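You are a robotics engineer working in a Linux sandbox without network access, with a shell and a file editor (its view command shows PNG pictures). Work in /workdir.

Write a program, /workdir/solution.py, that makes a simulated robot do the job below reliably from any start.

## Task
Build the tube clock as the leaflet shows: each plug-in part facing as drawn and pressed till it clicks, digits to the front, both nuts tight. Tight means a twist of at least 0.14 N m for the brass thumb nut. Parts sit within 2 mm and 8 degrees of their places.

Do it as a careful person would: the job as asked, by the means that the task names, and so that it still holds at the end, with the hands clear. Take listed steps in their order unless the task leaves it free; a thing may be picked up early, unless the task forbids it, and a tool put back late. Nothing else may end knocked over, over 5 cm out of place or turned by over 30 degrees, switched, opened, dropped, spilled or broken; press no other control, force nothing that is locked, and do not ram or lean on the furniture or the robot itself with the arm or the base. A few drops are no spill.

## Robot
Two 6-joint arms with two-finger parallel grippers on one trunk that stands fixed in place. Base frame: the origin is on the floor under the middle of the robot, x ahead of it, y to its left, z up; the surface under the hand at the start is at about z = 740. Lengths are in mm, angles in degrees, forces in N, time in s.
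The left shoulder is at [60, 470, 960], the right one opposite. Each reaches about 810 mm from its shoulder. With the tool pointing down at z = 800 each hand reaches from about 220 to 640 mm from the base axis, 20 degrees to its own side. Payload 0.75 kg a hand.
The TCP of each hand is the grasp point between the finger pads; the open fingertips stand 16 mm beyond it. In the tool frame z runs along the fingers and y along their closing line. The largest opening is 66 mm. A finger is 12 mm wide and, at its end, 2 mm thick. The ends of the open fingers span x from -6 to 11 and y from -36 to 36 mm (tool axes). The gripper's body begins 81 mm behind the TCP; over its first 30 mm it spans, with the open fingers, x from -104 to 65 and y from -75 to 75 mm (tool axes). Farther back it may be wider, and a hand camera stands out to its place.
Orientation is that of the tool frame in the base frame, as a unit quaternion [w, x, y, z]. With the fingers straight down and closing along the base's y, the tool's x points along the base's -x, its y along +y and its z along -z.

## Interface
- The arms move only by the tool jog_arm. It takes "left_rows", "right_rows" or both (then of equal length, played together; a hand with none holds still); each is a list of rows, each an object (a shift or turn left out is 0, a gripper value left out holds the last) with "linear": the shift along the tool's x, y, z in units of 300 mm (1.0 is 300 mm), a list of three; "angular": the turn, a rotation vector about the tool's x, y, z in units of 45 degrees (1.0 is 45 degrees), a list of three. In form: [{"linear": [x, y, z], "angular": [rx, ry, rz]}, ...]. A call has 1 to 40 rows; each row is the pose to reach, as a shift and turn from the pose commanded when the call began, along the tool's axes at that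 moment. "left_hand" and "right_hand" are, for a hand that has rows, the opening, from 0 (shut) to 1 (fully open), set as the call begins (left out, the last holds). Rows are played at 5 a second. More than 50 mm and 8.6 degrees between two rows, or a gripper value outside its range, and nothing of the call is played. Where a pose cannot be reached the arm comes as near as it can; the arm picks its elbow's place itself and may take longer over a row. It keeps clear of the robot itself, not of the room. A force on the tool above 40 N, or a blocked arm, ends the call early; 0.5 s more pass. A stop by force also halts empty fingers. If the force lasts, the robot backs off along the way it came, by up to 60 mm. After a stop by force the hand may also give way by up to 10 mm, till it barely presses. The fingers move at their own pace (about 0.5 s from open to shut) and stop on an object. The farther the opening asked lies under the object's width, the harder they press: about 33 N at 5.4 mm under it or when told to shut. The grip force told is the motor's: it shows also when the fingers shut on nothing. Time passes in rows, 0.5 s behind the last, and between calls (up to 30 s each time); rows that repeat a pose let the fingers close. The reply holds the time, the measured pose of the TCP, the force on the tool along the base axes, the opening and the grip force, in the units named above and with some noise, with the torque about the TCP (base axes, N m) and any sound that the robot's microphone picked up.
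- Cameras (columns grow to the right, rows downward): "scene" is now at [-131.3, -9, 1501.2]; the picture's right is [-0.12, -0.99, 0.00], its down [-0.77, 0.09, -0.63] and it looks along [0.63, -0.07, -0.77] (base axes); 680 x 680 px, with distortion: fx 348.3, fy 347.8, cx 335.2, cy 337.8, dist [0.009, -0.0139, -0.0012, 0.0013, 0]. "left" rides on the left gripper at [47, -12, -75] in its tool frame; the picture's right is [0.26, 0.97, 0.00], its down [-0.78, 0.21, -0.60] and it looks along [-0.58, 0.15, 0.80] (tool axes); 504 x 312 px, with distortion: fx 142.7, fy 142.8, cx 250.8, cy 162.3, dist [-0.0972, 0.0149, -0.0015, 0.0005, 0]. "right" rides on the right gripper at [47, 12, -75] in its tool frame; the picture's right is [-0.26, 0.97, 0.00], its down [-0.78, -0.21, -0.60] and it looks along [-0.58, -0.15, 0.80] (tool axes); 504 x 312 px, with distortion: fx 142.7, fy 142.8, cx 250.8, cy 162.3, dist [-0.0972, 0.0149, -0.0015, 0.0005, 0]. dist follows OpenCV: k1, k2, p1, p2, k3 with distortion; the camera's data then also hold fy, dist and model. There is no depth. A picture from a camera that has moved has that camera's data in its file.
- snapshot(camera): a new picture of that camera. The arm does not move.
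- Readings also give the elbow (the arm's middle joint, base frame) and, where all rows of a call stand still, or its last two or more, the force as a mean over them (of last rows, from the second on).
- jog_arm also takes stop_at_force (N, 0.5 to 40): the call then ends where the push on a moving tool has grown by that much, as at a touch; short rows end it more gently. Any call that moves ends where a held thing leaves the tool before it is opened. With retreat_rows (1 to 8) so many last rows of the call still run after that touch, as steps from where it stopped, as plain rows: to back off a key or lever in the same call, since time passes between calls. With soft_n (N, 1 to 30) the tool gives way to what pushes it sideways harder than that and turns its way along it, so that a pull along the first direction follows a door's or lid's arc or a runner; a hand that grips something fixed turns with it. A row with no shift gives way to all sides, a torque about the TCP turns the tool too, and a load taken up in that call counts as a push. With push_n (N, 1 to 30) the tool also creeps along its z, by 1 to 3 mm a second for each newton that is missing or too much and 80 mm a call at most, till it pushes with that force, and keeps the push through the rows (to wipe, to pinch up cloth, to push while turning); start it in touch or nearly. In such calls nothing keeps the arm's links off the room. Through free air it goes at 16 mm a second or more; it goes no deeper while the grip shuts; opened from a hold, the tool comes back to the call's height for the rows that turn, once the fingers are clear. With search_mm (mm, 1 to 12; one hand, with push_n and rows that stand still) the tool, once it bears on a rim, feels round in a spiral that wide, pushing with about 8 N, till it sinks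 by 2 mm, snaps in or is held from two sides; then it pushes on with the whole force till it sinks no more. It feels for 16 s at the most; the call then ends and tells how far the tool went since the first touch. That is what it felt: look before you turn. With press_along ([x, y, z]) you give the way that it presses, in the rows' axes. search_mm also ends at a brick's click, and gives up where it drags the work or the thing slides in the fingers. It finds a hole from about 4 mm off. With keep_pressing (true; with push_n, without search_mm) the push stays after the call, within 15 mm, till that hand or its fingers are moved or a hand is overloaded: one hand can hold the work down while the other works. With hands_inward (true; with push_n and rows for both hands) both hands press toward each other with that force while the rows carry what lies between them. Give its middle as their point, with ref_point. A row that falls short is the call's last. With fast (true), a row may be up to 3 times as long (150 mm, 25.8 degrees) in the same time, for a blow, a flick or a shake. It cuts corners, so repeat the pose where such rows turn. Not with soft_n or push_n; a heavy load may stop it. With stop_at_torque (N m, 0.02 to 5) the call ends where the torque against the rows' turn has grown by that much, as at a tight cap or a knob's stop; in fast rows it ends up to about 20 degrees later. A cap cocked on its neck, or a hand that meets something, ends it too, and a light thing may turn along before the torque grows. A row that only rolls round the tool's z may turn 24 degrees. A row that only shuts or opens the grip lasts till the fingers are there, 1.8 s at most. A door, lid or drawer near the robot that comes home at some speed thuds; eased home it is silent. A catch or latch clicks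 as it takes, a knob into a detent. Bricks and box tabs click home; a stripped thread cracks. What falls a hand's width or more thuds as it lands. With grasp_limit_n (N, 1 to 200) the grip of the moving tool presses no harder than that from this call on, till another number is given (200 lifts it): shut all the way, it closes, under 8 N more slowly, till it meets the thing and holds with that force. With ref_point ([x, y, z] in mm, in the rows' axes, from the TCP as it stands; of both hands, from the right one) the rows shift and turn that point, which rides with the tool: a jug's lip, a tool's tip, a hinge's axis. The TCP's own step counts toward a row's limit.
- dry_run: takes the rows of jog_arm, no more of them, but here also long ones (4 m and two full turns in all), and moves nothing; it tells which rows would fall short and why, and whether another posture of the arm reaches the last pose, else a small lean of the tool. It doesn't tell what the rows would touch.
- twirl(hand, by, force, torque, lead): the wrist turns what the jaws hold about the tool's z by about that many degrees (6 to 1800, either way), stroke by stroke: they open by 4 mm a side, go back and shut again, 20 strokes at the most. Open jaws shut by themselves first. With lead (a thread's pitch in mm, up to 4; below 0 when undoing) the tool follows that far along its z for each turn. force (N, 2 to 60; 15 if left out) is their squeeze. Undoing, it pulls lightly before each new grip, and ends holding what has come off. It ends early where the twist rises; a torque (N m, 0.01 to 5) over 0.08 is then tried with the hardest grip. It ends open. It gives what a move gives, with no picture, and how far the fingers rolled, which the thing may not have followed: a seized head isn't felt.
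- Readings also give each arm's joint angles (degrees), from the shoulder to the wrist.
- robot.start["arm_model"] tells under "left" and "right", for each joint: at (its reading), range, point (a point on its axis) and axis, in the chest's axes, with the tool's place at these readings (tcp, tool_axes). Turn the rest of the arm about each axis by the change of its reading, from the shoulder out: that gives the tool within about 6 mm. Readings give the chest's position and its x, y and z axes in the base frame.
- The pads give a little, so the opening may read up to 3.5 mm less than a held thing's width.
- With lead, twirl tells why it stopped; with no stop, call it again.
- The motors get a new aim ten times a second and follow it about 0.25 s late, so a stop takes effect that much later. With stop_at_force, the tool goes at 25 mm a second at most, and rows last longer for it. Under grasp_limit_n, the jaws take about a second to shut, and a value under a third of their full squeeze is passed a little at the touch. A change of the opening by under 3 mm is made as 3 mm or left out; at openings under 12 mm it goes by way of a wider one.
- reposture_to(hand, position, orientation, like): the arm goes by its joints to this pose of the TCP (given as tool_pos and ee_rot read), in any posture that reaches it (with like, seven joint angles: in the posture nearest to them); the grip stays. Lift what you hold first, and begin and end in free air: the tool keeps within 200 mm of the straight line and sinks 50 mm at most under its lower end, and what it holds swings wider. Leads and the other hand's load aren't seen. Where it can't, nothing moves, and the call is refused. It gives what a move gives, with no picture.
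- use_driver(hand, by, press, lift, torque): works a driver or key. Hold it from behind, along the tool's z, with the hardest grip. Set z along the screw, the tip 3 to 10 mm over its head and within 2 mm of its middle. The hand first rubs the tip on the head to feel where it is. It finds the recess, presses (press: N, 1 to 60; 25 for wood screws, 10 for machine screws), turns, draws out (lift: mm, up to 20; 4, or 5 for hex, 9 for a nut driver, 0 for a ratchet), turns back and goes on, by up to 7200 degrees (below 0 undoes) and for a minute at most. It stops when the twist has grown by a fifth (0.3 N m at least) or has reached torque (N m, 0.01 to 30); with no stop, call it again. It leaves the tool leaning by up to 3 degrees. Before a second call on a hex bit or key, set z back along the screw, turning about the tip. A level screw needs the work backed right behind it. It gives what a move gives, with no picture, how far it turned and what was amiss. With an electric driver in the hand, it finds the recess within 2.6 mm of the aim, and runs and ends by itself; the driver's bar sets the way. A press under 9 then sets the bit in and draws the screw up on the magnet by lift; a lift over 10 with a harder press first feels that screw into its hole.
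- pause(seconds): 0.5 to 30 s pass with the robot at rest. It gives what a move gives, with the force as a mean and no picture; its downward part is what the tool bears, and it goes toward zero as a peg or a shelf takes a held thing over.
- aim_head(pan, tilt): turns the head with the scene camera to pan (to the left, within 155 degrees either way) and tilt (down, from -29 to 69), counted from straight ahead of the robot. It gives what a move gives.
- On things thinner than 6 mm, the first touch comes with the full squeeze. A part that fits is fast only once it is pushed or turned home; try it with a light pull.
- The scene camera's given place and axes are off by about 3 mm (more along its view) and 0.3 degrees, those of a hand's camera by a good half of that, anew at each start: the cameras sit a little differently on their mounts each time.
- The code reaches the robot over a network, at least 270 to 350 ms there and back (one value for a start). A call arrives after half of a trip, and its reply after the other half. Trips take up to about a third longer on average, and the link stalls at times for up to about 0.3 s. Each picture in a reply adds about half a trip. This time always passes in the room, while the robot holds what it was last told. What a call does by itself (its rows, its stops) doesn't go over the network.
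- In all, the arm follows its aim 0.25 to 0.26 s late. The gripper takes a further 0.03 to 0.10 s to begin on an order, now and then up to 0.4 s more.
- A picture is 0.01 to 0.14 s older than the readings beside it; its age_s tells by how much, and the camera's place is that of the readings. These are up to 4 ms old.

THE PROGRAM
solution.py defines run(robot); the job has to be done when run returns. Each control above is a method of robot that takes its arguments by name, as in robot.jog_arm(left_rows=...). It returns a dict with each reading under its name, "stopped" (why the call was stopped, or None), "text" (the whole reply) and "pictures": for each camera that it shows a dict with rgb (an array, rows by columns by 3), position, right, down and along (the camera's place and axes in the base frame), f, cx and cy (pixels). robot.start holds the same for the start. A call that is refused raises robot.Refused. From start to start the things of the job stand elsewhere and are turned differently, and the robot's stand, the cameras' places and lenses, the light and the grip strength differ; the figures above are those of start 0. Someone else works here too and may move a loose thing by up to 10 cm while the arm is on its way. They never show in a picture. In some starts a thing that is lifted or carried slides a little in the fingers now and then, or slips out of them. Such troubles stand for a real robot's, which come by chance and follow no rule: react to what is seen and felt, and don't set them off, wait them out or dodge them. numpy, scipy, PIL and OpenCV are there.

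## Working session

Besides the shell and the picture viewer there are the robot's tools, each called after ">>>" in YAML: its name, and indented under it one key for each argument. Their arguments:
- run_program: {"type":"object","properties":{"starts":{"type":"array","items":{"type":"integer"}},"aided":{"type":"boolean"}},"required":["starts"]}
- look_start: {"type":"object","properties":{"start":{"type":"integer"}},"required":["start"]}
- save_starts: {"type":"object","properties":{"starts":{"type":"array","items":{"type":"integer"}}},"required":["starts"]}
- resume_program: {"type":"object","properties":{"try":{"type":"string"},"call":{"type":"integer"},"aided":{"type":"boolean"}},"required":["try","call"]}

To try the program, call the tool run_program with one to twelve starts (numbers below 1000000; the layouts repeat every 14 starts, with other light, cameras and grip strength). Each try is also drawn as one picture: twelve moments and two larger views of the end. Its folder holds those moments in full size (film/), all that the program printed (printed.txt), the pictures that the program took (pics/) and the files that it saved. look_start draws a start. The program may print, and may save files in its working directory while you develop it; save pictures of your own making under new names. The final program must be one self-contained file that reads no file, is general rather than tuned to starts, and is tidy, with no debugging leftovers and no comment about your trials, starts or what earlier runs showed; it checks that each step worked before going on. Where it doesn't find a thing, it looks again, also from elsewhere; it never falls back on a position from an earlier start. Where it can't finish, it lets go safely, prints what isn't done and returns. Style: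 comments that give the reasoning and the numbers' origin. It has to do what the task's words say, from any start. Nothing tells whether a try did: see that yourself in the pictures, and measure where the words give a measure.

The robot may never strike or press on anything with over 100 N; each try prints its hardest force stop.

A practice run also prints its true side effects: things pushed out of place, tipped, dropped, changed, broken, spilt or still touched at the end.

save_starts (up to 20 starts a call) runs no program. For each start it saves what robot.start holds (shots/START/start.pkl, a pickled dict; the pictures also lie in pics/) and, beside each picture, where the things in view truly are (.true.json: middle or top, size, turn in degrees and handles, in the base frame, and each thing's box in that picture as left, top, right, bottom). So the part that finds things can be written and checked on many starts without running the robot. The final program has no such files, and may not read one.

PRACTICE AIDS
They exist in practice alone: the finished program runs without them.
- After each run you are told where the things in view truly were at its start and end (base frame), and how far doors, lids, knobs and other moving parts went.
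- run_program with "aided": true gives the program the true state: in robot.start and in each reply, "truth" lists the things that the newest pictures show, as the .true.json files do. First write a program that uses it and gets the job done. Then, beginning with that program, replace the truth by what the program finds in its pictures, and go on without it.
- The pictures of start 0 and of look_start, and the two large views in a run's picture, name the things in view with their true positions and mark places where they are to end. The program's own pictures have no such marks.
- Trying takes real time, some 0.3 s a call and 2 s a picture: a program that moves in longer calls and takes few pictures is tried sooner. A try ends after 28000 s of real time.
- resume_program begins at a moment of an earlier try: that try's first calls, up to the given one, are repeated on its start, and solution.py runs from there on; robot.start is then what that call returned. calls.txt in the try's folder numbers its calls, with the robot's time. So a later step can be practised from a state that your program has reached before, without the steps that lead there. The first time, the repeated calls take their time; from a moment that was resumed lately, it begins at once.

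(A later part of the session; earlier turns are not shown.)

```bash
cd /workdir; ls; wc -l src/*.py dev/g.py dev/x.py; cat dev/build.sh; cat dev/x.py | head -50
```

```text
dev
pics
runs
shots
solution.py
src
src_old_039
src_old_047
start0
v
    87 src/10_geom.py
   369 src/20_vision.py
   129 src/30_things.py
   202 src/40_look.py
   276 src/50_arm.py
    75 src/55_room.py
    52 src/60_calib.py
   191 src/70_bench.py
   122 src/75_plan.py
   339 src/80_looking.py
   271 src/82_handling.py
   302 src/85_steps.py
    21 src/90_run.py
   144 dev/g.py
    22 dev/x.py
  2602 total
#!/bin/bash
cd /workdir; cat src/[0-9]*.py "$@" > solution.py
RESUME=('043_start23',1082); VERB=False
def main(job):
    b=job.bench
    for tube in [t for t in b.mounted if t.kind.name=='tube']:
        F=b.base@tube.frame; arm=job.nearest(F); arm.grip(WIDEST)
        for lean,aside in ((30,0),(45,0),(45,15),(45,-15),(55,0)):
            axes=pointing(yaw_of(F)+90+aside,lean)
            for distance in range(120,200,6):
                sight=np.array([-0.3,-np.sign(arm.mount[1,3])*0.08,0.95])*distance
                tool=pose(carry(F,25*Z)-axes@(sight+arm.mount[:3,3]),axes); cloud=carry(tool,hand_points(WIDEST))
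                if arm.leeway(tool)>2 and room_around(cloud,b.boxes())>10 and cloud[:,2].min()>TABLE+12: break
            else: say('none',lean,aside,arm.leeway(tool)); continue
            try: job.go(arm,tool); shot=arm.look(); job.see_base(arm,shot)
            except Trouble as t: say(t); continue
            SHOTS[-1].update(tube=tube.frame,base=b.base,lean=lean,aside=aside); say(lean,aside,distance,tool[:3,3],arm.leeway(tool),LAST['m'].score)
    arm=job.arms[1]; arm.grip(20)
    for lean in (-30,-40,-50,55,65):
        p=np.array([480.,-200,TABLE]); h=arm.outward(p)+(180 if lean<0 else 0)+(20 if lean<0 else 0)
        tool=pose(p+90*Z,pointing(h,lean)); say(lean,arm.leeway(tool),arm.leeway(shifted(tool,-80*Z)))
        job.go(arm,tool); r=arm.move(shifted(tool,-90*Z),pace=4,free=False,stop_at_force=10)
        say('lean',lean,'tip',carry(arm.tool,PAD)[:,2].min()-TABLE,'body',carry(arm.tool,BODY_POINTS)[:,2].min()-TABLE,r['stopped'],arm.force,arm.torque); b.picture()
        arm.move(tool)
```

```bash
cd /workdir; cat src/10_geom.py src/20_vision.py
```

```text
import cv2
import numpy as np
from scipy.ndimage import map_coordinates
from scipy.optimize import least_squares
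from scipy.spatial.transform import Rotation


class Trouble(Exception):
    """A step went wrong in a way that another try may mend."""


# ----------------------------------------------------------------------------
# Poses.  A pose is a 4 x 4 matrix; lengths are in mm, angles in degrees.
# ----------------------------------------------------------------------------

X, Y, Z = np.eye(3)


def turn(vector):
    """The 3 x 3 matrix of a rotation vector."""
    return cv2.Rodrigues(np.radians(np.asarray(vector, float)))[0]


def turn_of(matrix):
    """The rotation vector of a rotation matrix or a pose."""
    return Rotation.from_matrix(matrix[:3, :3]).as_rotvec(degrees=True)


def pose(place=(0, 0, 0), axes=None):
    out = np.eye(4)
    out[:3, 3] = place
    if axes is not None:
        out[:3, :3] = axes[:3, :3]
    return out


def level(x, y, z, yaw=0.0):
    """The pose of a thing that stands upright."""
    return pose((x, y, z), turn(Z * yaw))


def inv(frame):
    return pose(-frame[:3, :3].T @ frame[:3, 3], frame[:3, :3].T)


def carry(frame, points):
    """Points given in a frame, as seen from outside of it."""
    return np.asarray(points, float) @ frame[:3, :3].T + frame[:3, 3]


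def shifted(frame, by):
    return pose(frame[:3, 3] + by, frame)


def nudged(frame, step):
    """A frame shifted by step[:3] and turned about its origin by step[3:]."""
    return pose(frame[:3, 3] + step[:3], turn(step[3:]) @ frame[:3, :3])


def gap(frame, other):
    """The step that takes other to frame."""
    return np.r_[frame[:3, 3] - other[:3, 3], turn_of(frame[:3, :3] @ other[:3, :3].T)]


def yaw_of(frame):
    return np.degrees(np.arctan2(frame[1, 0] - frame[0, 1], frame[0, 0] + frame[1, 1]))


def tilt_of(frame):
    return np.degrees(np.arccos(np.clip(frame[2, 2], -1, 1)))


def upright(frame, height):
    return level(frame[0, 3], frame[1, 3], height, yaw_of(frame))


def apart(frame, other):
    return norm(frame[:2, 3] - other[:2, 3])


def wrap(angle, period=360.0):
    return (angle + period / 2) % period - period / 2


def norm(vector):
    return float(np.linalg.norm(vector))


# ----------------------------------------------------------------------------
# Seeing.  A thing is measured by drawing its model as the camera would see it
# and moving the model until drawing and picture agree.
# ----------------------------------------------------------------------------

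# Four rays a pixel, on a turned grid so that edges fall in quarter-pixel steps.
SUB_PIXELS = np.array([(-1, -3), (3, -1), (1, 3), (-3, 1)]) / 8.0
FAR = np.float32(1e6)
SHEEN = 6


def blur(image, sigma):
    if sigma <= 0:
        return image
    return cv2.GaussianBlur(image, (0, 0), sigma, borderType=cv2.BORDER_REPLICATE).reshape(image.shape)


def grow(mask, pixels):
    disc = cv2.getStructuringElement(cv2.MORPH_ELLIPSE, (2 * pixels + 1, 2 * pixels + 1))
    return cv2.dilate(mask.astype(np.uint8), disc) > 0


class Lens:
    """A camera's pixels and their rays, with OpenCV's distortion model."""

    def __init__(self, picture):
        self.height, self.width = picture["rgb"].shape[:2]
        self.focus = np.array([picture["f"], picture.get("fy", picture["f"])])
        self.middle = np.array([picture["cx"], picture["cy"]])
        self.dist = np.array(picture.get("dist", np.zeros(5)), float)
        grid = np.stack(np.meshgrid(np.arange(self.width), np.arange(self.height)), -1)
        rays = self.rays(grid)[..., :2]
        by_row, by_column = np.gradient(rays, axis=(0, 1))
        slope = np.stack([by_column, by_row], -1)
        self.flat = rays.astype(np.float32)
        self.sub = np.stack([rays + slope @ offset for offset in SUB_PIXELS]).astype(np.float32)
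        self.stretch = np.linalg.inv(slope).astype(np.float32)
        self.blur = 0.8
        self.widest = 1.3 * np.linalg.norm(rays, axis=-1).max()

    def bend(self, flat):
        k1, k2, p1, p2, k3 = self.dist
        x, y = flat[..., 0], flat[..., 1]
        r2 = x * x + y * y
        scale = 1 + r2 * (k1 + r2 * (k2 + r2 * k3))
        return np.stack([x * scale + 2 * p1 * x * y + p2 * (r2 + 2 * x * x),
                         y * scale + 2 * p2 * x * y + p1 * (r2 + 2 * y * y)], -1)

    def rays(self, pixels):
        wanted = (np.asarray(pixels, float) - self.middle) / self.focus
        flat = wanted.copy()
        for _ in range(25):
            flat -= 0.8 * (self.bend(flat) - wanted)
        return np.concatenate([flat, np.ones_like(flat[..., :1])], -1)

    def pixels(self, points):
        """Where points in the camera's frame fall; those behind it land outside the picture."""
        flat = points[..., :2] / np.maximum(points[..., 2:], 1e-3)
        flat = flat / np.maximum(np.linalg.norm(flat, axis=-1, keepdims=True) / self.widest, 1)
        return self.bend(flat) * self.focus + self.middle

    def window(self, points, margin):
        """The part of the picture that holds these points, as left, top, right, bottom."""
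        at = self.pixels(points)
        size = (self.width, self.height)
        return (*np.clip(np.floor(at.min(0) - margin), 0, size).astype(int),
                *np.clip(np.ceil(at.max(0) + margin + 1), 0, size).astype(int))


class Solid:
    """A prism along the z of its frame.  Its outline and its holes are (x, y, radius) or (x, y, half length, half width).

    top, side and inner name its paints; faces with the same name share one colour.
    """

    def __init__(self, outline, low, high, top, side=None, holes=(), inner=None, frame=np.eye(4)):
        self.outline, self.low, self.high, self.holes, self.frame = outline, low, high, holes, frame
        self.top, self.side = top, side or top
        self.inner = inner or self.side
        x, y, a, b = *outline[:3], outline[-1]
        if len(outline) == 3:
            rim = [(1.083 * np.cos(t), 1.083 * np.sin(t)) for t in np.arange(8) * np.pi / 4]
        else:
            rim = [(i, j) for i in (-1, -0.5, 0, 0.5, 1) for j in (-1, 1)]
        self.corners = carry(frame, [(x + a * i, y + b * j, z) for i, j in rim for z in (low, high)])

    def placed(self, frame):
        return Solid(self.outline, self.low, self.high, self.top, self.side, self.holes, self.inner, frame @ self.frame)

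    def moved(self, *by):
        return self.placed(pose(by))


def crossing(shape, eye, dx, dy):
    """Where rays enter and leave an upright outline, and whether they do so through its ends."""
    ex, ey = np.float32(eye[0] - shape[0]), np.float32(eye[1] - shape[1])
    if len(shape) == 3:
        square = dx * dx + dy * dy
        middle = -(ex * dx + ey * dy) / square
        rest = np.float32(shape[2] ** 2) * square - (ex * dy - ey * dx) ** 2
        half = np.sqrt(np.maximum(rest, 0)) / square
        return np.where(rest > 0, middle - half, FAR), middle + half, False, False
    mid_x, mid_y = -ex / dx, -ey / dy
    half_x, half_y = np.float32(shape[2]) / np.abs(dx), np.float32(shape[3]) / np.abs(dy)
    in_x, in_y, out_x, out_y = mid_x - half_x, mid_y - half_y, mid_x + half_x, mid_y + half_y
    return np.maximum(in_x, in_y), np.minimum(out_x, out_y), in_x > in_y, out_x < out_y


def draw(solids, seen, lens, window):
    """Casts rays at solids whose pose in the camera's frame is seen.

    Gives each ray's face number (0: none) and depth, and the faces as (paint, kind).
    """
    left, top, right, bottom = window
    flat = lens.sub[:, top:bottom, left:right]
    depth = np.full(flat.shape[:3], FAR, np.float32)
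    label = np.zeros(flat.shape[:3], np.int32)
    faces = {None: 0}

    def face(paint, kind):
        return faces.setdefault((paint, kind), len(faces))

    def wall(paint, kinds, ends):
        if ends is False:
            return face(paint, "top" if "top" in kinds else kinds[1])
        return np.where(ends, face(paint, kinds[0]), face(paint, kinds[1]))

    for solid in solids:
        a, b, c, d = lens.window(carry(seen, solid.corners), 2)
        part = np.s_[:, max(b - top, 0):max(d - top, 0), max(a - left, 0):max(c - left, 0)]
        if not flat[part].size:
            continue
        back = inv(seen @ solid.frame)
        eye = back[:3, 3]
        dx, dy, dz = (flat[part][..., 0] * x + flat[part][..., 1] * y + z for x, y, z in back[:3, :3].astype(np.float32))
        for ray in (dx, dy, dz):
            ray[np.abs(ray) < 1e-6] = 1e-6
        kinds = ["top" if abs(up) > 0.5 else kind for up, kind in zip(solid.frame[2], ("end", "side", "lid"))]
        upper, lower = np.float32(solid.high - eye[2]) / dz, np.float32(solid.low - eye[2]) / dz
        lid, floor = np.minimum(upper, lower), np.maximum(upper, lower)
        enter, leave, ends, _ = crossing(solid.outline, eye, dx, dy)
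        hit = np.maximum(lid, enter)
        what = np.where(lid >= enter, face(solid.top, kinds[2]), wall(solid.side, kinds[:2], ends))
        for hole in solid.holes:
            enter, beyond, _, ends = crossing(hole, eye, dx, dy)
            inside = (enter < hit) & (hit < beyond)
            hit = np.where(inside, beyond, hit)
            what = np.where(inside, wall(solid.inner, ("inner end", "inner"), ends), what)
        nearer = (hit > 0) & (hit <= np.minimum(floor, leave)) & (hit < depth[part])
        np.copyto(depth[part], hit, where=nearer)
        np.copyto(label[part], what, where=nearer)
    return label, depth, list(faces)[1:]


def corners_of(solids):
    return np.concatenate([solid.corners for solid in solids])


def nominal(faces):
    """The faces' colours under even light; walls get a good half of what tops get."""
    return np.array([np.multiply(PAINTS[paint], 1.0 if kind == "top" else 0.55) for paint, kind in faces],
                    np.float32).reshape(-1, 3)


class Shot:
    """A picture, the pose of its camera and the pixels that show something else than the work."""

    def __init__(self, rgb, lens, camera, hidden=None):
        self.image = np.asarray(rgb, np.float32)
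        self.lens, self.camera = lens, camera
        self.hidden = np.zeros(self.image.shape[:2], bool) if hidden is None else hidden
        self.kept = {}

    def pixels(self, points):
        return self.lens.pixels(carry(inv(self.camera), points))

    def on_level(self, pixels, height):
        """The points at that height that show in these pixels."""
        rays = self.lens.rays(pixels) @ self.camera[:3, :3].T
        return self.camera[:3, 3] + rays * (height - self.camera[2, 3]) / rays[..., 2:]

    def cover(self, solids, frame, margin=2):
        """The pixels that solids at this pose would fill."""
        seen = inv(self.camera) @ frame
        left, top, right, bottom = window = self.lens.window(carry(seen, corners_of(solids)), 2)
        mask = np.zeros_like(self.hidden)
        mask[top:bottom, left:right] = draw(solids, seen, self.lens, window)[0].any(0)
        return grow(mask, margin)

    def without(self, mask):
        return Shot(self.image, self.lens, self.camera, self.hidden | mask)

    def usual_colour(self, window):
        left, top, right, bottom = window
        return np.median(self.image[top:bottom:2, left:right:2].reshape(-1, 3), 0)

    def detail(self, soft):
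        """The picture without its slow changes, and the square of that."""
        if soft not in self.kept:
            free = (~self.hidden).astype(np.float32)
            image = Match.spread(self.image, free, soft + 0.1)
            image = (image - Match.spread(image, free, 4 + soft)) * free[..., None]
            self.kept[soft] = image, (image ** 2).sum(-1)
        return self.kept[soft]

    def contrast(self, size, soft):
        """The free pixels, the table with things of that size wiped off it, what was wiped off, and their products."""
        width = 2 * int(1.6 * 2 ** np.ceil(np.log2(max(size, 8)))) + 1
        if (width, soft) not in self.kept:
            free = (~self.hidden).astype(np.float32)
            filled = np.where(self.hidden[..., None], Match.spread(self.image, free, width / 6, True), self.image)
            ground = cv2.medianBlur(np.clip(filled, 0, 255).astype(np.uint8), width) * free[..., None]
            rest = Match.spread(self.image, free, soft) * free[..., None] - ground
            self.kept[width, soft] = free, ground, rest, [(a * b).sum(-1) for a, b in (
                (rest, rest), (rest, ground), (ground, ground))]
        return self.kept[width, soft]


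class Match:
    """A model at one pose, laid over a picture that is softened by soft pixels."""

    def __init__(self, shot, solids, frame, soft=0.0, window=None, stiff=3.0):
        self.frame, self.shot = frame, shot
        self.seen = inv(shot.camera) @ frame
        self.window = window or shot.lens.window(carry(self.seen, corners_of(solids)), 5 + 2.5 * soft)
        left, top, right, bottom = self.window
        self.part = np.s_[top:bottom, left:right]
        self.score = self.shown = self.area = 0.0
        if min(right - left, bottom - top) < 6:
            return
        label, self.depth, self.faces = draw(solids, self.seen, shot.lens, self.window)
        size, count = label.shape[1:], len(self.faces) + 1
        slots = np.arange(size[0] * size[1]).reshape(size) * count
        shares = np.bincount((slots + label).ravel(), minlength=slots.size * count).astype(np.float32)
        self.sigma = float(np.hypot(shot.lens.blur, soft))
        self.shares = shares = blur(shares.reshape(*size, count) / len(SUB_PIXELS), self.sigma)
        free = (~shot.hidden[self.part]).astype(np.float32)
        self.body = 1 - shares[..., 0]
        self.area = float((self.body * free).sum())
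        if self.area < 8:
            return
        self.shown = self.area / float(self.body.sum())
        self.image = self.spread(shot.image[self.part], free, soft)
        # What lies behind the thing is taken to go on from around it.
        around = free * (self.body < 0.04)
        self.ground = self.spread(self.image, around, 1.5 + soft, always=True)
        self.weight = free * (blur(self.body, 1.0 + 0.5 * soft) > 0.02)
        self.paint(stiff)

    @staticmethod
    def spread(image, known, sigma, always=False):
        """A blur that draws on the known pixels alone; with always it fills the whole window."""
        if sigma <= 0:
            return image
        stack = np.dstack([image * known[..., None], known])
        sums = blur(stack, sigma)
        if always:
            sums += 0.01 * blur(stack, 2.5 * sigma) + 1e-4 * stack.mean((0, 1))
        return sums[..., :3] / np.maximum(sums[..., 3:], 1e-9)

    def paint(self, stiff):
        """Light differs from face to face, so each gets the colour that fits best; stiff pixels' worth
        of its nominal colour keeps the small ones sensible."""
        used = self.weight > 0
        shares = self.shares[used][:, 1:]
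        rest = (self.image - self.shares[..., :1] * self.ground)[used]
        expected = nominal(self.faces)
        plain = shares @ expected
        self.gain = (plain * rest).sum() / max((plain * plain).sum(), 1e-6)
        self.colours = np.linalg.solve(shares.T @ shares + stiff * np.eye(len(expected)),
                                       shares.T @ rest + stiff * self.gain * expected).astype(np.float32)
        self.own = self.shares[..., 1:] @ self.colours
        # Sheen and shadow change the colours slowly across a face.
        lit = (self.image - self.shares[..., :1] * self.ground) * self.own * self.weight[..., None]
        sums = blur(np.dstack([lit, self.own ** 2 * self.weight[..., None]]), SHEEN * self.sigma)
        self.own *= (sums[..., :3] + 20) / (sums[..., 3:] + 20)
        self.drawn = self.own + self.shares[..., :1] * self.ground
        self.error = self.edges(self.image - self.drawn)
        # The score is the share of the picture's edges that the drawing explains.
        left_over = (self.error ** 2).sum(-1)[used].sum()
        self.score = 1 - float(left_over / max((self.edges(self.image) ** 2).sum(-1)[used].sum(), 1e-6))

    def edges(self, image):
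        """Takes out slow changes, such as shadows and sheen."""
        known = self.weight[..., None]
        sigma = 2.5 * self.sigma
        return (image - blur(image * known, sigma) / np.maximum(blur(known, sigma), 1e-4)) * known

    def equations(self):
        """The normal equations for a step of the pose (mm and degrees, in the camera's outer frame)."""
        lens, camera = self.shot.lens, self.shot.camera
        reach = int(2 * self.sigma + 1.5)
        depth = self.depth.min(0)
        nearby = cv2.erode(depth, np.ones((2 * reach + 1, 2 * reach + 1), np.uint8))
        depth = np.where(depth < FAR, cv2.erode(depth, np.ones((3, 3), np.uint8)), nearby)
        used = (self.weight > 0) & (depth < FAR)
        slopes = []
        for axis in (1, 0):
            slope = np.gradient(self.own, axis=axis) - self.ground * np.gradient(self.body, axis=axis)[..., None]
            slopes.append(self.edges(slope)[used])
        flat, depth = lens.flat[self.part][used], depth[used]
        across = np.zeros((len(flat), 2, 3), np.float32)
        across[:, 0, 0] = across[:, 1, 1] = 1
        across[:, :, 2] = -flat
        per_mm = (lens.stretch[self.part][used] @ across / depth[:, None, None]) @ camera[:3, :3].T
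        arms = carry(camera, np.c_[flat, np.ones(len(flat))] * depth[:, None]) - self.frame[:3, 3]
        flow = np.concatenate([per_mm, np.radians(np.cross(arms[:, None], per_mm))], -1)
        rows = -np.stack(slopes, -1) @ flow
        error = self.error[used]
        # Errors well above the usual ones come from things that the model lacks, and count less.
        size = blur((self.error ** 2).sum(-1), 1.0)[used] / 3
        usual = max(float(np.median(size)), 2.0)
        weight = 1 / (usual + 0.25 * size) / (4 * np.pi * self.sigma ** 2)
        weighted = (rows * weight[:, None, None]).reshape(-1, 6)
        return weighted.T @ rows.reshape(-1, 6), weighted.T @ error.ravel()


def score_of(match):
    return match.score


def first_of(entry):
    return entry[0]


def model_error(solids, frame, camera):
    """The covariance that a pose has at the least, as a model's edges are only right to some 0.3 mm.

    That much of its size goes into its distance and its turn in the picture, and more into its slant.
    """
    corners = carry(frame, corners_of(solids))
    middle = (corners.min(0) + corners.max(0)) / 2
    share = 0.3 / np.sqrt(((corners - middle) ** 2).sum(1).mean())
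    sight = middle - camera[:3, 3]
    along = sight / norm(sight)
    across = np.linalg.svd(along[None])[2][1:]
    modes = [np.r_[sight, 0, 0, 0]] + [np.r_[np.cross(axis, frame[:3, 3] - middle), np.degrees(axis)]
                                       for axis in (along, *2 * across)]
    return share ** 2 * np.transpose(modes) @ np.array(modes)


def fit(shot, solids, frame, doubt, softs=(2.0, 0.7, 0.0), prior=None, rounds=4, judged=1.2):
    """Moves solids from frame to where the picture shows them.

    doubt tells by how many mm and degrees the prior pose may be off.  The answer is a Match with the
    pose's information matrix as sure.  It is scored in a picture so soft that lettering does not count.
    """
    prior = frame if prior is None else prior
    pull = np.diag(1 / np.square(np.asarray(doubt, float)))
    sure, floor = pull, model_error(solids, frame, shot.camera)
    for soft in softs:
        for _ in range(rounds):
            # Far from the answer, free colours would soak up the misfit that has to move the model.
            match = Match(shot, solids, frame, soft, stiff=3 + 100 * soft ** 2)
            if not match.shown:
                break
            information, urge = match.equations()
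            trust = np.linalg.inv(np.eye(6) + information @ floor)
            sure = pull + trust @ information
            step = np.linalg.solve(sure, trust @ urge - pull @ gap(frame, prior))
            before = shot.pixels(carry(frame, solids[0].corners))
            moved = np.median(np.linalg.norm(shot.pixels(carry(nudged(frame, step), solids[0].corners)) - before, axis=-1))
            frame = nudged(frame, step * min(1, (1.5 + 1.5 * soft) / max(moved, 1e-6)))
            if moved < 0.06 + 0.1 * soft:
                break
    match = Match(shot, solids, frame, judged)
    match.sure = sure
    return match
```

```bash
cd /workdir; cat src/30_things.py
```

```text
PAINTS = {
    "walnut": (105, 72, 55), "board": (58, 82, 62), "ring": (235, 230, 220), "ring wall": (150, 160, 150),
    "black": (38, 38, 40), "red": (165, 55, 45), "blue": (50, 80, 165), "yellow": (235, 200, 50),
    "silver": (205, 205, 205), "brass": (185, 145, 50), "gold": (205, 165, 70), "pads": (85, 100, 62),
    "hole": (15, 15, 15), "beech": (215, 180, 130), "navy": (30, 35, 80), "white": (235, 235, 235),
    "lead": (220, 215, 205), "legs": (110, 110, 110), "print": (90, 90, 90), "grey": (60, 60, 62),
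    "walnut rim": (105, 72, 55), "orange": (190, 105, 50), "mica": (200, 190, 175),
    "stripe": (230, 220, 200), "screen": (50, 48, 52), "disc": (130, 125, 115), "copper": (190, 105, 55),
    "glass": (150, 125, 95), "shade": (45, 38, 28), "bore": (120, 90, 55),
}

FINGER = [np.array(points, float) for points in (
    [(0, 0, 17), (9, 0.4, 18), (9.1, 2.5, 16), (16.4, 18, -20), (13, 3, -26), (22, 25, -44),
     (20, 5.5, -69), (-25, 35, -55), (-28, 8.5, -71)],
    [(20, 11.5, -33), (24, 8, -42), (22, 9, -56), (14, 33, -33), (26, 33, -44), (22.5, 28, -56),
     (-20, 10, -60), (-18, 34, -71)],
    [(-2, 30, -52), (17, 29, -52), (14, 12, -85), (14, 34, -87), (-30, 12, -85), (-30, 45, -85),
     (-27, 10, -55)])]
FINGER_EDGES = [(np.array([(-3.2, 0.84, 10), (-14.0, 3.78, -20)]), (-1, 0)),
                (np.array([(9.94, 4.24, 12), (13.97, 12.92, -8)]), (0, -1))]


TABLE = 740.0
# How far a thing that stands on the table may be from its height and from upright (mm and degrees).
ON_TABLE = (0.5, 0.1, 0.1)
BOARD, SOCKET_RIM, RING_TOP, STUD_TOP = 16.7, 20.2, 24.0, 52.2
RING_Y, ROW_Y, STUD_X, STUD_Y = -14.0, 17.05, 98.0, 4.0
RINGS = (-74.0, -48.0, -13.0, 13.0, 48.0, 74.0)


def base_model():
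    solids = [Solid((0, 0, 109.5, 34.55), 1.9, 13.8, "walnut rim", "walnut"),
              Solid((0, 0, 108.6, 33.65), 13.8, 14.4, "walnut", "walnut rim"), Solid((0, 0, 105, 30.8), 14.4, BOARD, "board")]
    for x in RINGS:
        at = (x, RING_Y)
        solids += [Solid((*at, 11.95), RING_TOP - 0.3, RING_TOP, "ring", holes=[(*at, 10.1)]),
                   Solid((*at, 11.95), BOARD, RING_TOP - 0.3, "ring", "ring wall", [(*at, 10.1)], "ring"),
                   Solid((*at, 10.2), BOARD, 22.5, "lead", "ring wall", [(*at, 8.5)]),
                   Solid((*at, 5.8), BOARD, BOARD + 0.1, "pads", holes=[(*at, 4.2)])]
    for x, inside, paint in ((-55, (18.65, 8.45), "black"), (-2, (15.7, 9.65), "red"),
                             (40, (10.7, 9.65), "blue"), (70, (6.75,), "black")):
        solids.append(Solid((x, ROW_Y, *np.add(inside, 1.6)), BOARD, SOCKET_RIM, paint, holes=[(x, ROW_Y, *inside)]))
    solids += [Solid(mark, BOARD, BOARD + 0.1, paint) for mark, paint in (
        ((-69, ROW_Y, 2.8), "white"), ((-8.9, ROW_Y, 6.2, 6.2), "yellow"), ((37.6, ROW_Y, 6.2), "silver"))]
    for side in (1, -1):
        stud = (side * STUD_X, STUD_Y, 2.1)
        solids += [Solid(stud, BOARD, 43, "brass"), Solid(stud, 43, STUD_TOP, "gold")]
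    return solids


BASE = base_model()
CHIP = [Solid((0, 0, 18, 6.7), 1.7, 7.9, "black"), Solid((0, 0, 18, 7.85), 0.2, 5.2, "legs", holes=[(0, 0, 30, 6.65)]),
        Solid((-14.8, 0, 2.55), 7.9, 8, "white"), Solid((3.15, 0, 11.9, 2.3), 7.9, 8, "print")]
RED = [Solid((0, 0, 15, 9), 0, 5, "black"), Solid((0, 0, 15, 9), 5, 6.9, "red"),
       Solid((-7.25, 0, 6.3, 6.45), 6.9, 14.6, "yellow"), Solid((8.1, 0, 4.4), 6.9, 15.7, "navy"),
       Solid((8.1, 0, 3.85), 15.7, 15.8, "silver")]
BLUE = [Solid((0, 0, 10, 9), 0, 5.2, "black"), Solid((0, 0, 10, 9), 5.2, 7, "blue"),
        Solid((-2.55, 0, 6.3), 7, 10.9, "silver"), Solid((7.4, 0, 1.85, 4.8), 7, 9.3, "grey")]
BUZZER = [Solid((0, 0, 6), 0, 11.9, "black"), Solid((0, 0, 5.5), 11.9, 12, "white")]
SLEEVE = [Solid((0, 0, 7), 0, 19, "grey", "black", [(0, 0, 3.1)], "hole"), Solid((0, 0, 3.2), 0, 3, "hole")]
NUT = [Solid((0, 0, 10.4), 0.4, 12.3, "brass"), Solid((0, 0, 2.6), 12.3, 12.4, "hole")]
PLATE = [Solid((0, 0, 108, 29), 0, 2.8, "gold", holes=[(x, RING_Y, 10.5) for x in RINGS]
               + [(side * STUD_X, STUD_Y, 2.55) for side in (1, -1)])]
RESTING_PLATE = PLATE + [Solid((0, 0, 104, 26), -1, -0.1, "shade")] + [
    Solid((side * 74, RING_Y, 6, 12), -1, 0, "beech") for side in (1, -1)]

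TUBE = [Solid((0, 0, 8.9), 11, 19.1, "glass", "black"), Solid((0, -8.9, 1.35, 0.2), 11, 18.7, "stripe"),
        Solid((0, 0, 7.7), 23.5, 24.1, "disc"), Solid((0, 2.4, 6.35, 0.4), 25.7, 53.4, "screen"),
        Solid((0, 33.8, 5.05), 1.5, 2.3, "copper", holes=[(0, 33.8, 4.55)], frame=pose(axes=turn(X * 90))),
        Solid((0, 44.5, 4.0), 1.5, 2.3, "copper", holes=[(0, 44.5, 3.5)], frame=pose(axes=turn(X * 90))),
        Solid((0, 0, 7.6), 54.2, 54.8, "mica")]
LOOSE_TUBE = [Solid((0, 0, 8.9), 0, 11, "black")] + TUBE
GLASS = Solid((0, 0, 9.5), 20, 66, "glass")
TABLE_GREY = 145.0
HOLES = [(x, y) for y in (-26, 26) for x in (-46, 0, 46)]
RACK_FLOOR, RACK_TOP = 5.0, 16.0
RACK = [Solid((0, 0, 68, 46), RACK_FLOOR, RACK_TOP, "beech", holes=[(x, y, 9.5) for x, y in HOLES], inner="bore"),
        Solid((0, 0, 68, 46), 0, RACK_FLOOR, "bore", "beech")]
TUBE_SKETCH = [TUBE[0], Solid((0, 0, 5), 24, 54, "screen"), TUBE[-1]]
FULL_RACK = RACK + [solid.moved(x, y, RACK_FLOOR) for x, y in HOLES for solid in TUBE_SKETCH]


class Kind:
    """A kind of thing.  size is (half length, half width, height) or (radius, height); it is sought at
    turns step apart, looks the same after period, and lies rest above the table."""

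    def __init__(self, name, solids, size, step=360, period=360, rest=0.0, sketch=None, part=None):
        self.name, self.solids, self.size, self.rest = name, solids, size, rest
        self.part, self.fallen = part or name, part is not None
        self.turns, self.sketch = np.arange(0, period, step), sketch or solids
        self.large, self.round = size[0] > 30, step == 360
        # The points of its foot that must meet their places, and the model of what shows of it in a hand or rack.
        self.feet = np.array([(side * STUD_X, STUD_Y, 0) for side in (1, -1)] if self.large else [(0, 0, 0)])
        self.visible = TUBE if name == "tube" else solids

    def toppled(self, roll, spin=0, step=20):
        """The part rolled over about x, as a kind of its own.  On its side, its top points along -y."""
        axes = turn(X * roll) @ turn(Z * spin)
        length, width, height = np.abs(axes) @ (self.size[0], self.size[-2], self.size[-1] / 2)
        solids = [solid.placed(pose(Z * height, axes) @ pose(-Z * self.size[-1] / 2)) for solid in self.solids]
        if roll == 180:
            return Kind("upturned " + self.name, solids, self.size, 360 / len(self.turns), part=self.name)
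        return Kind("fallen " + self.name, solids, (length, width, 2 * height), step, part=self.name)


KINDS = {kind.name: kind for kind in (
    Kind("base", BASE, (110, 35, 17), 6, sketch=BASE[:3] + BASE[3:27:4] + BASE[31:34]),
    Kind("rack", FULL_RACK, (68, 46, 17), 10, 180), Kind("plate", PLATE, (108, 29, 3), 6, rest=12.0, sketch=RESTING_PLATE),
    Kind("chip", CHIP, (18, 8, 8), 18), Kind("red module", RED, (15, 9, 16), 20),
    Kind("blue module", BLUE, (10, 9, 11), 30), Kind("buzzer", BUZZER, (6, 12)), Kind("sleeve", SLEEVE, (7, 19)),
    Kind("nut", NUT, (10.5, 13)), Kind("tube", LOOSE_TUBE, (9.5, 67), 15))}
# The ways in which each small part can come to rest.  A sleeve is the same at both ends.
LIES = {name: [KINDS[name]] + [KINDS[name].toppled(*lie) for lie in lies] for name, lies in (
    ("chip", [(180,), (90, 0), (90, 180)]), ("red module", [(180,), (90, 0), (90, 180), (90, 90), (90, 270)]),
    ("blue module", [(180,), (90, 0), (90, 180), (90, 90), (90, 270)]), ("buzzer", [(180,), (90,)]),
    ("sleeve", [(90,)]), ("nut", [(180,), (90,)]), ("tube", [(90, spin, 12) for spin in (0, 90, 180, 270)]))}

# Heights above the table of a seated part's foot, of the sockets' rims and of the studs' tops, as felt.
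SEATED, RIM, STUD = 18.0, 21.0, 49.0
PLATE_SEAT, PLATE_TOP, NUT_SEAT, NUT_LOOSE = 36.5, 39.5, 39.6, 44.3
PLATE_FRONT = Solid((0, -21.9, 108, 7.5), PLATE_SEAT, PLATE_TOP, "gold")
# The leaflet's steps in their order: what goes on, and its places on the base.
STEPS = [("chip", [(-55, ROW_Y, SEATED)]), ("red module", [(-2, ROW_Y, SEATED)]),
         ("blue module", [(40, ROW_Y, SEATED)]), ("buzzer", [(70, ROW_Y, SEATED)]),
         ("sleeve", [(side * STUD_X, STUD_Y, SEATED) for side in (-1, 1)]), ("plate", [(0, -0.4, PLATE_SEAT)]),
         ("nut", [(side * STUD_X, STUD_Y, NUT_SEAT) for side in (-1, 1)]),
         ("tube", [(x, RING_Y, SEATED) for x in RINGS])]
PLUGS = [name for name, _ in STEPS[:4]]
```

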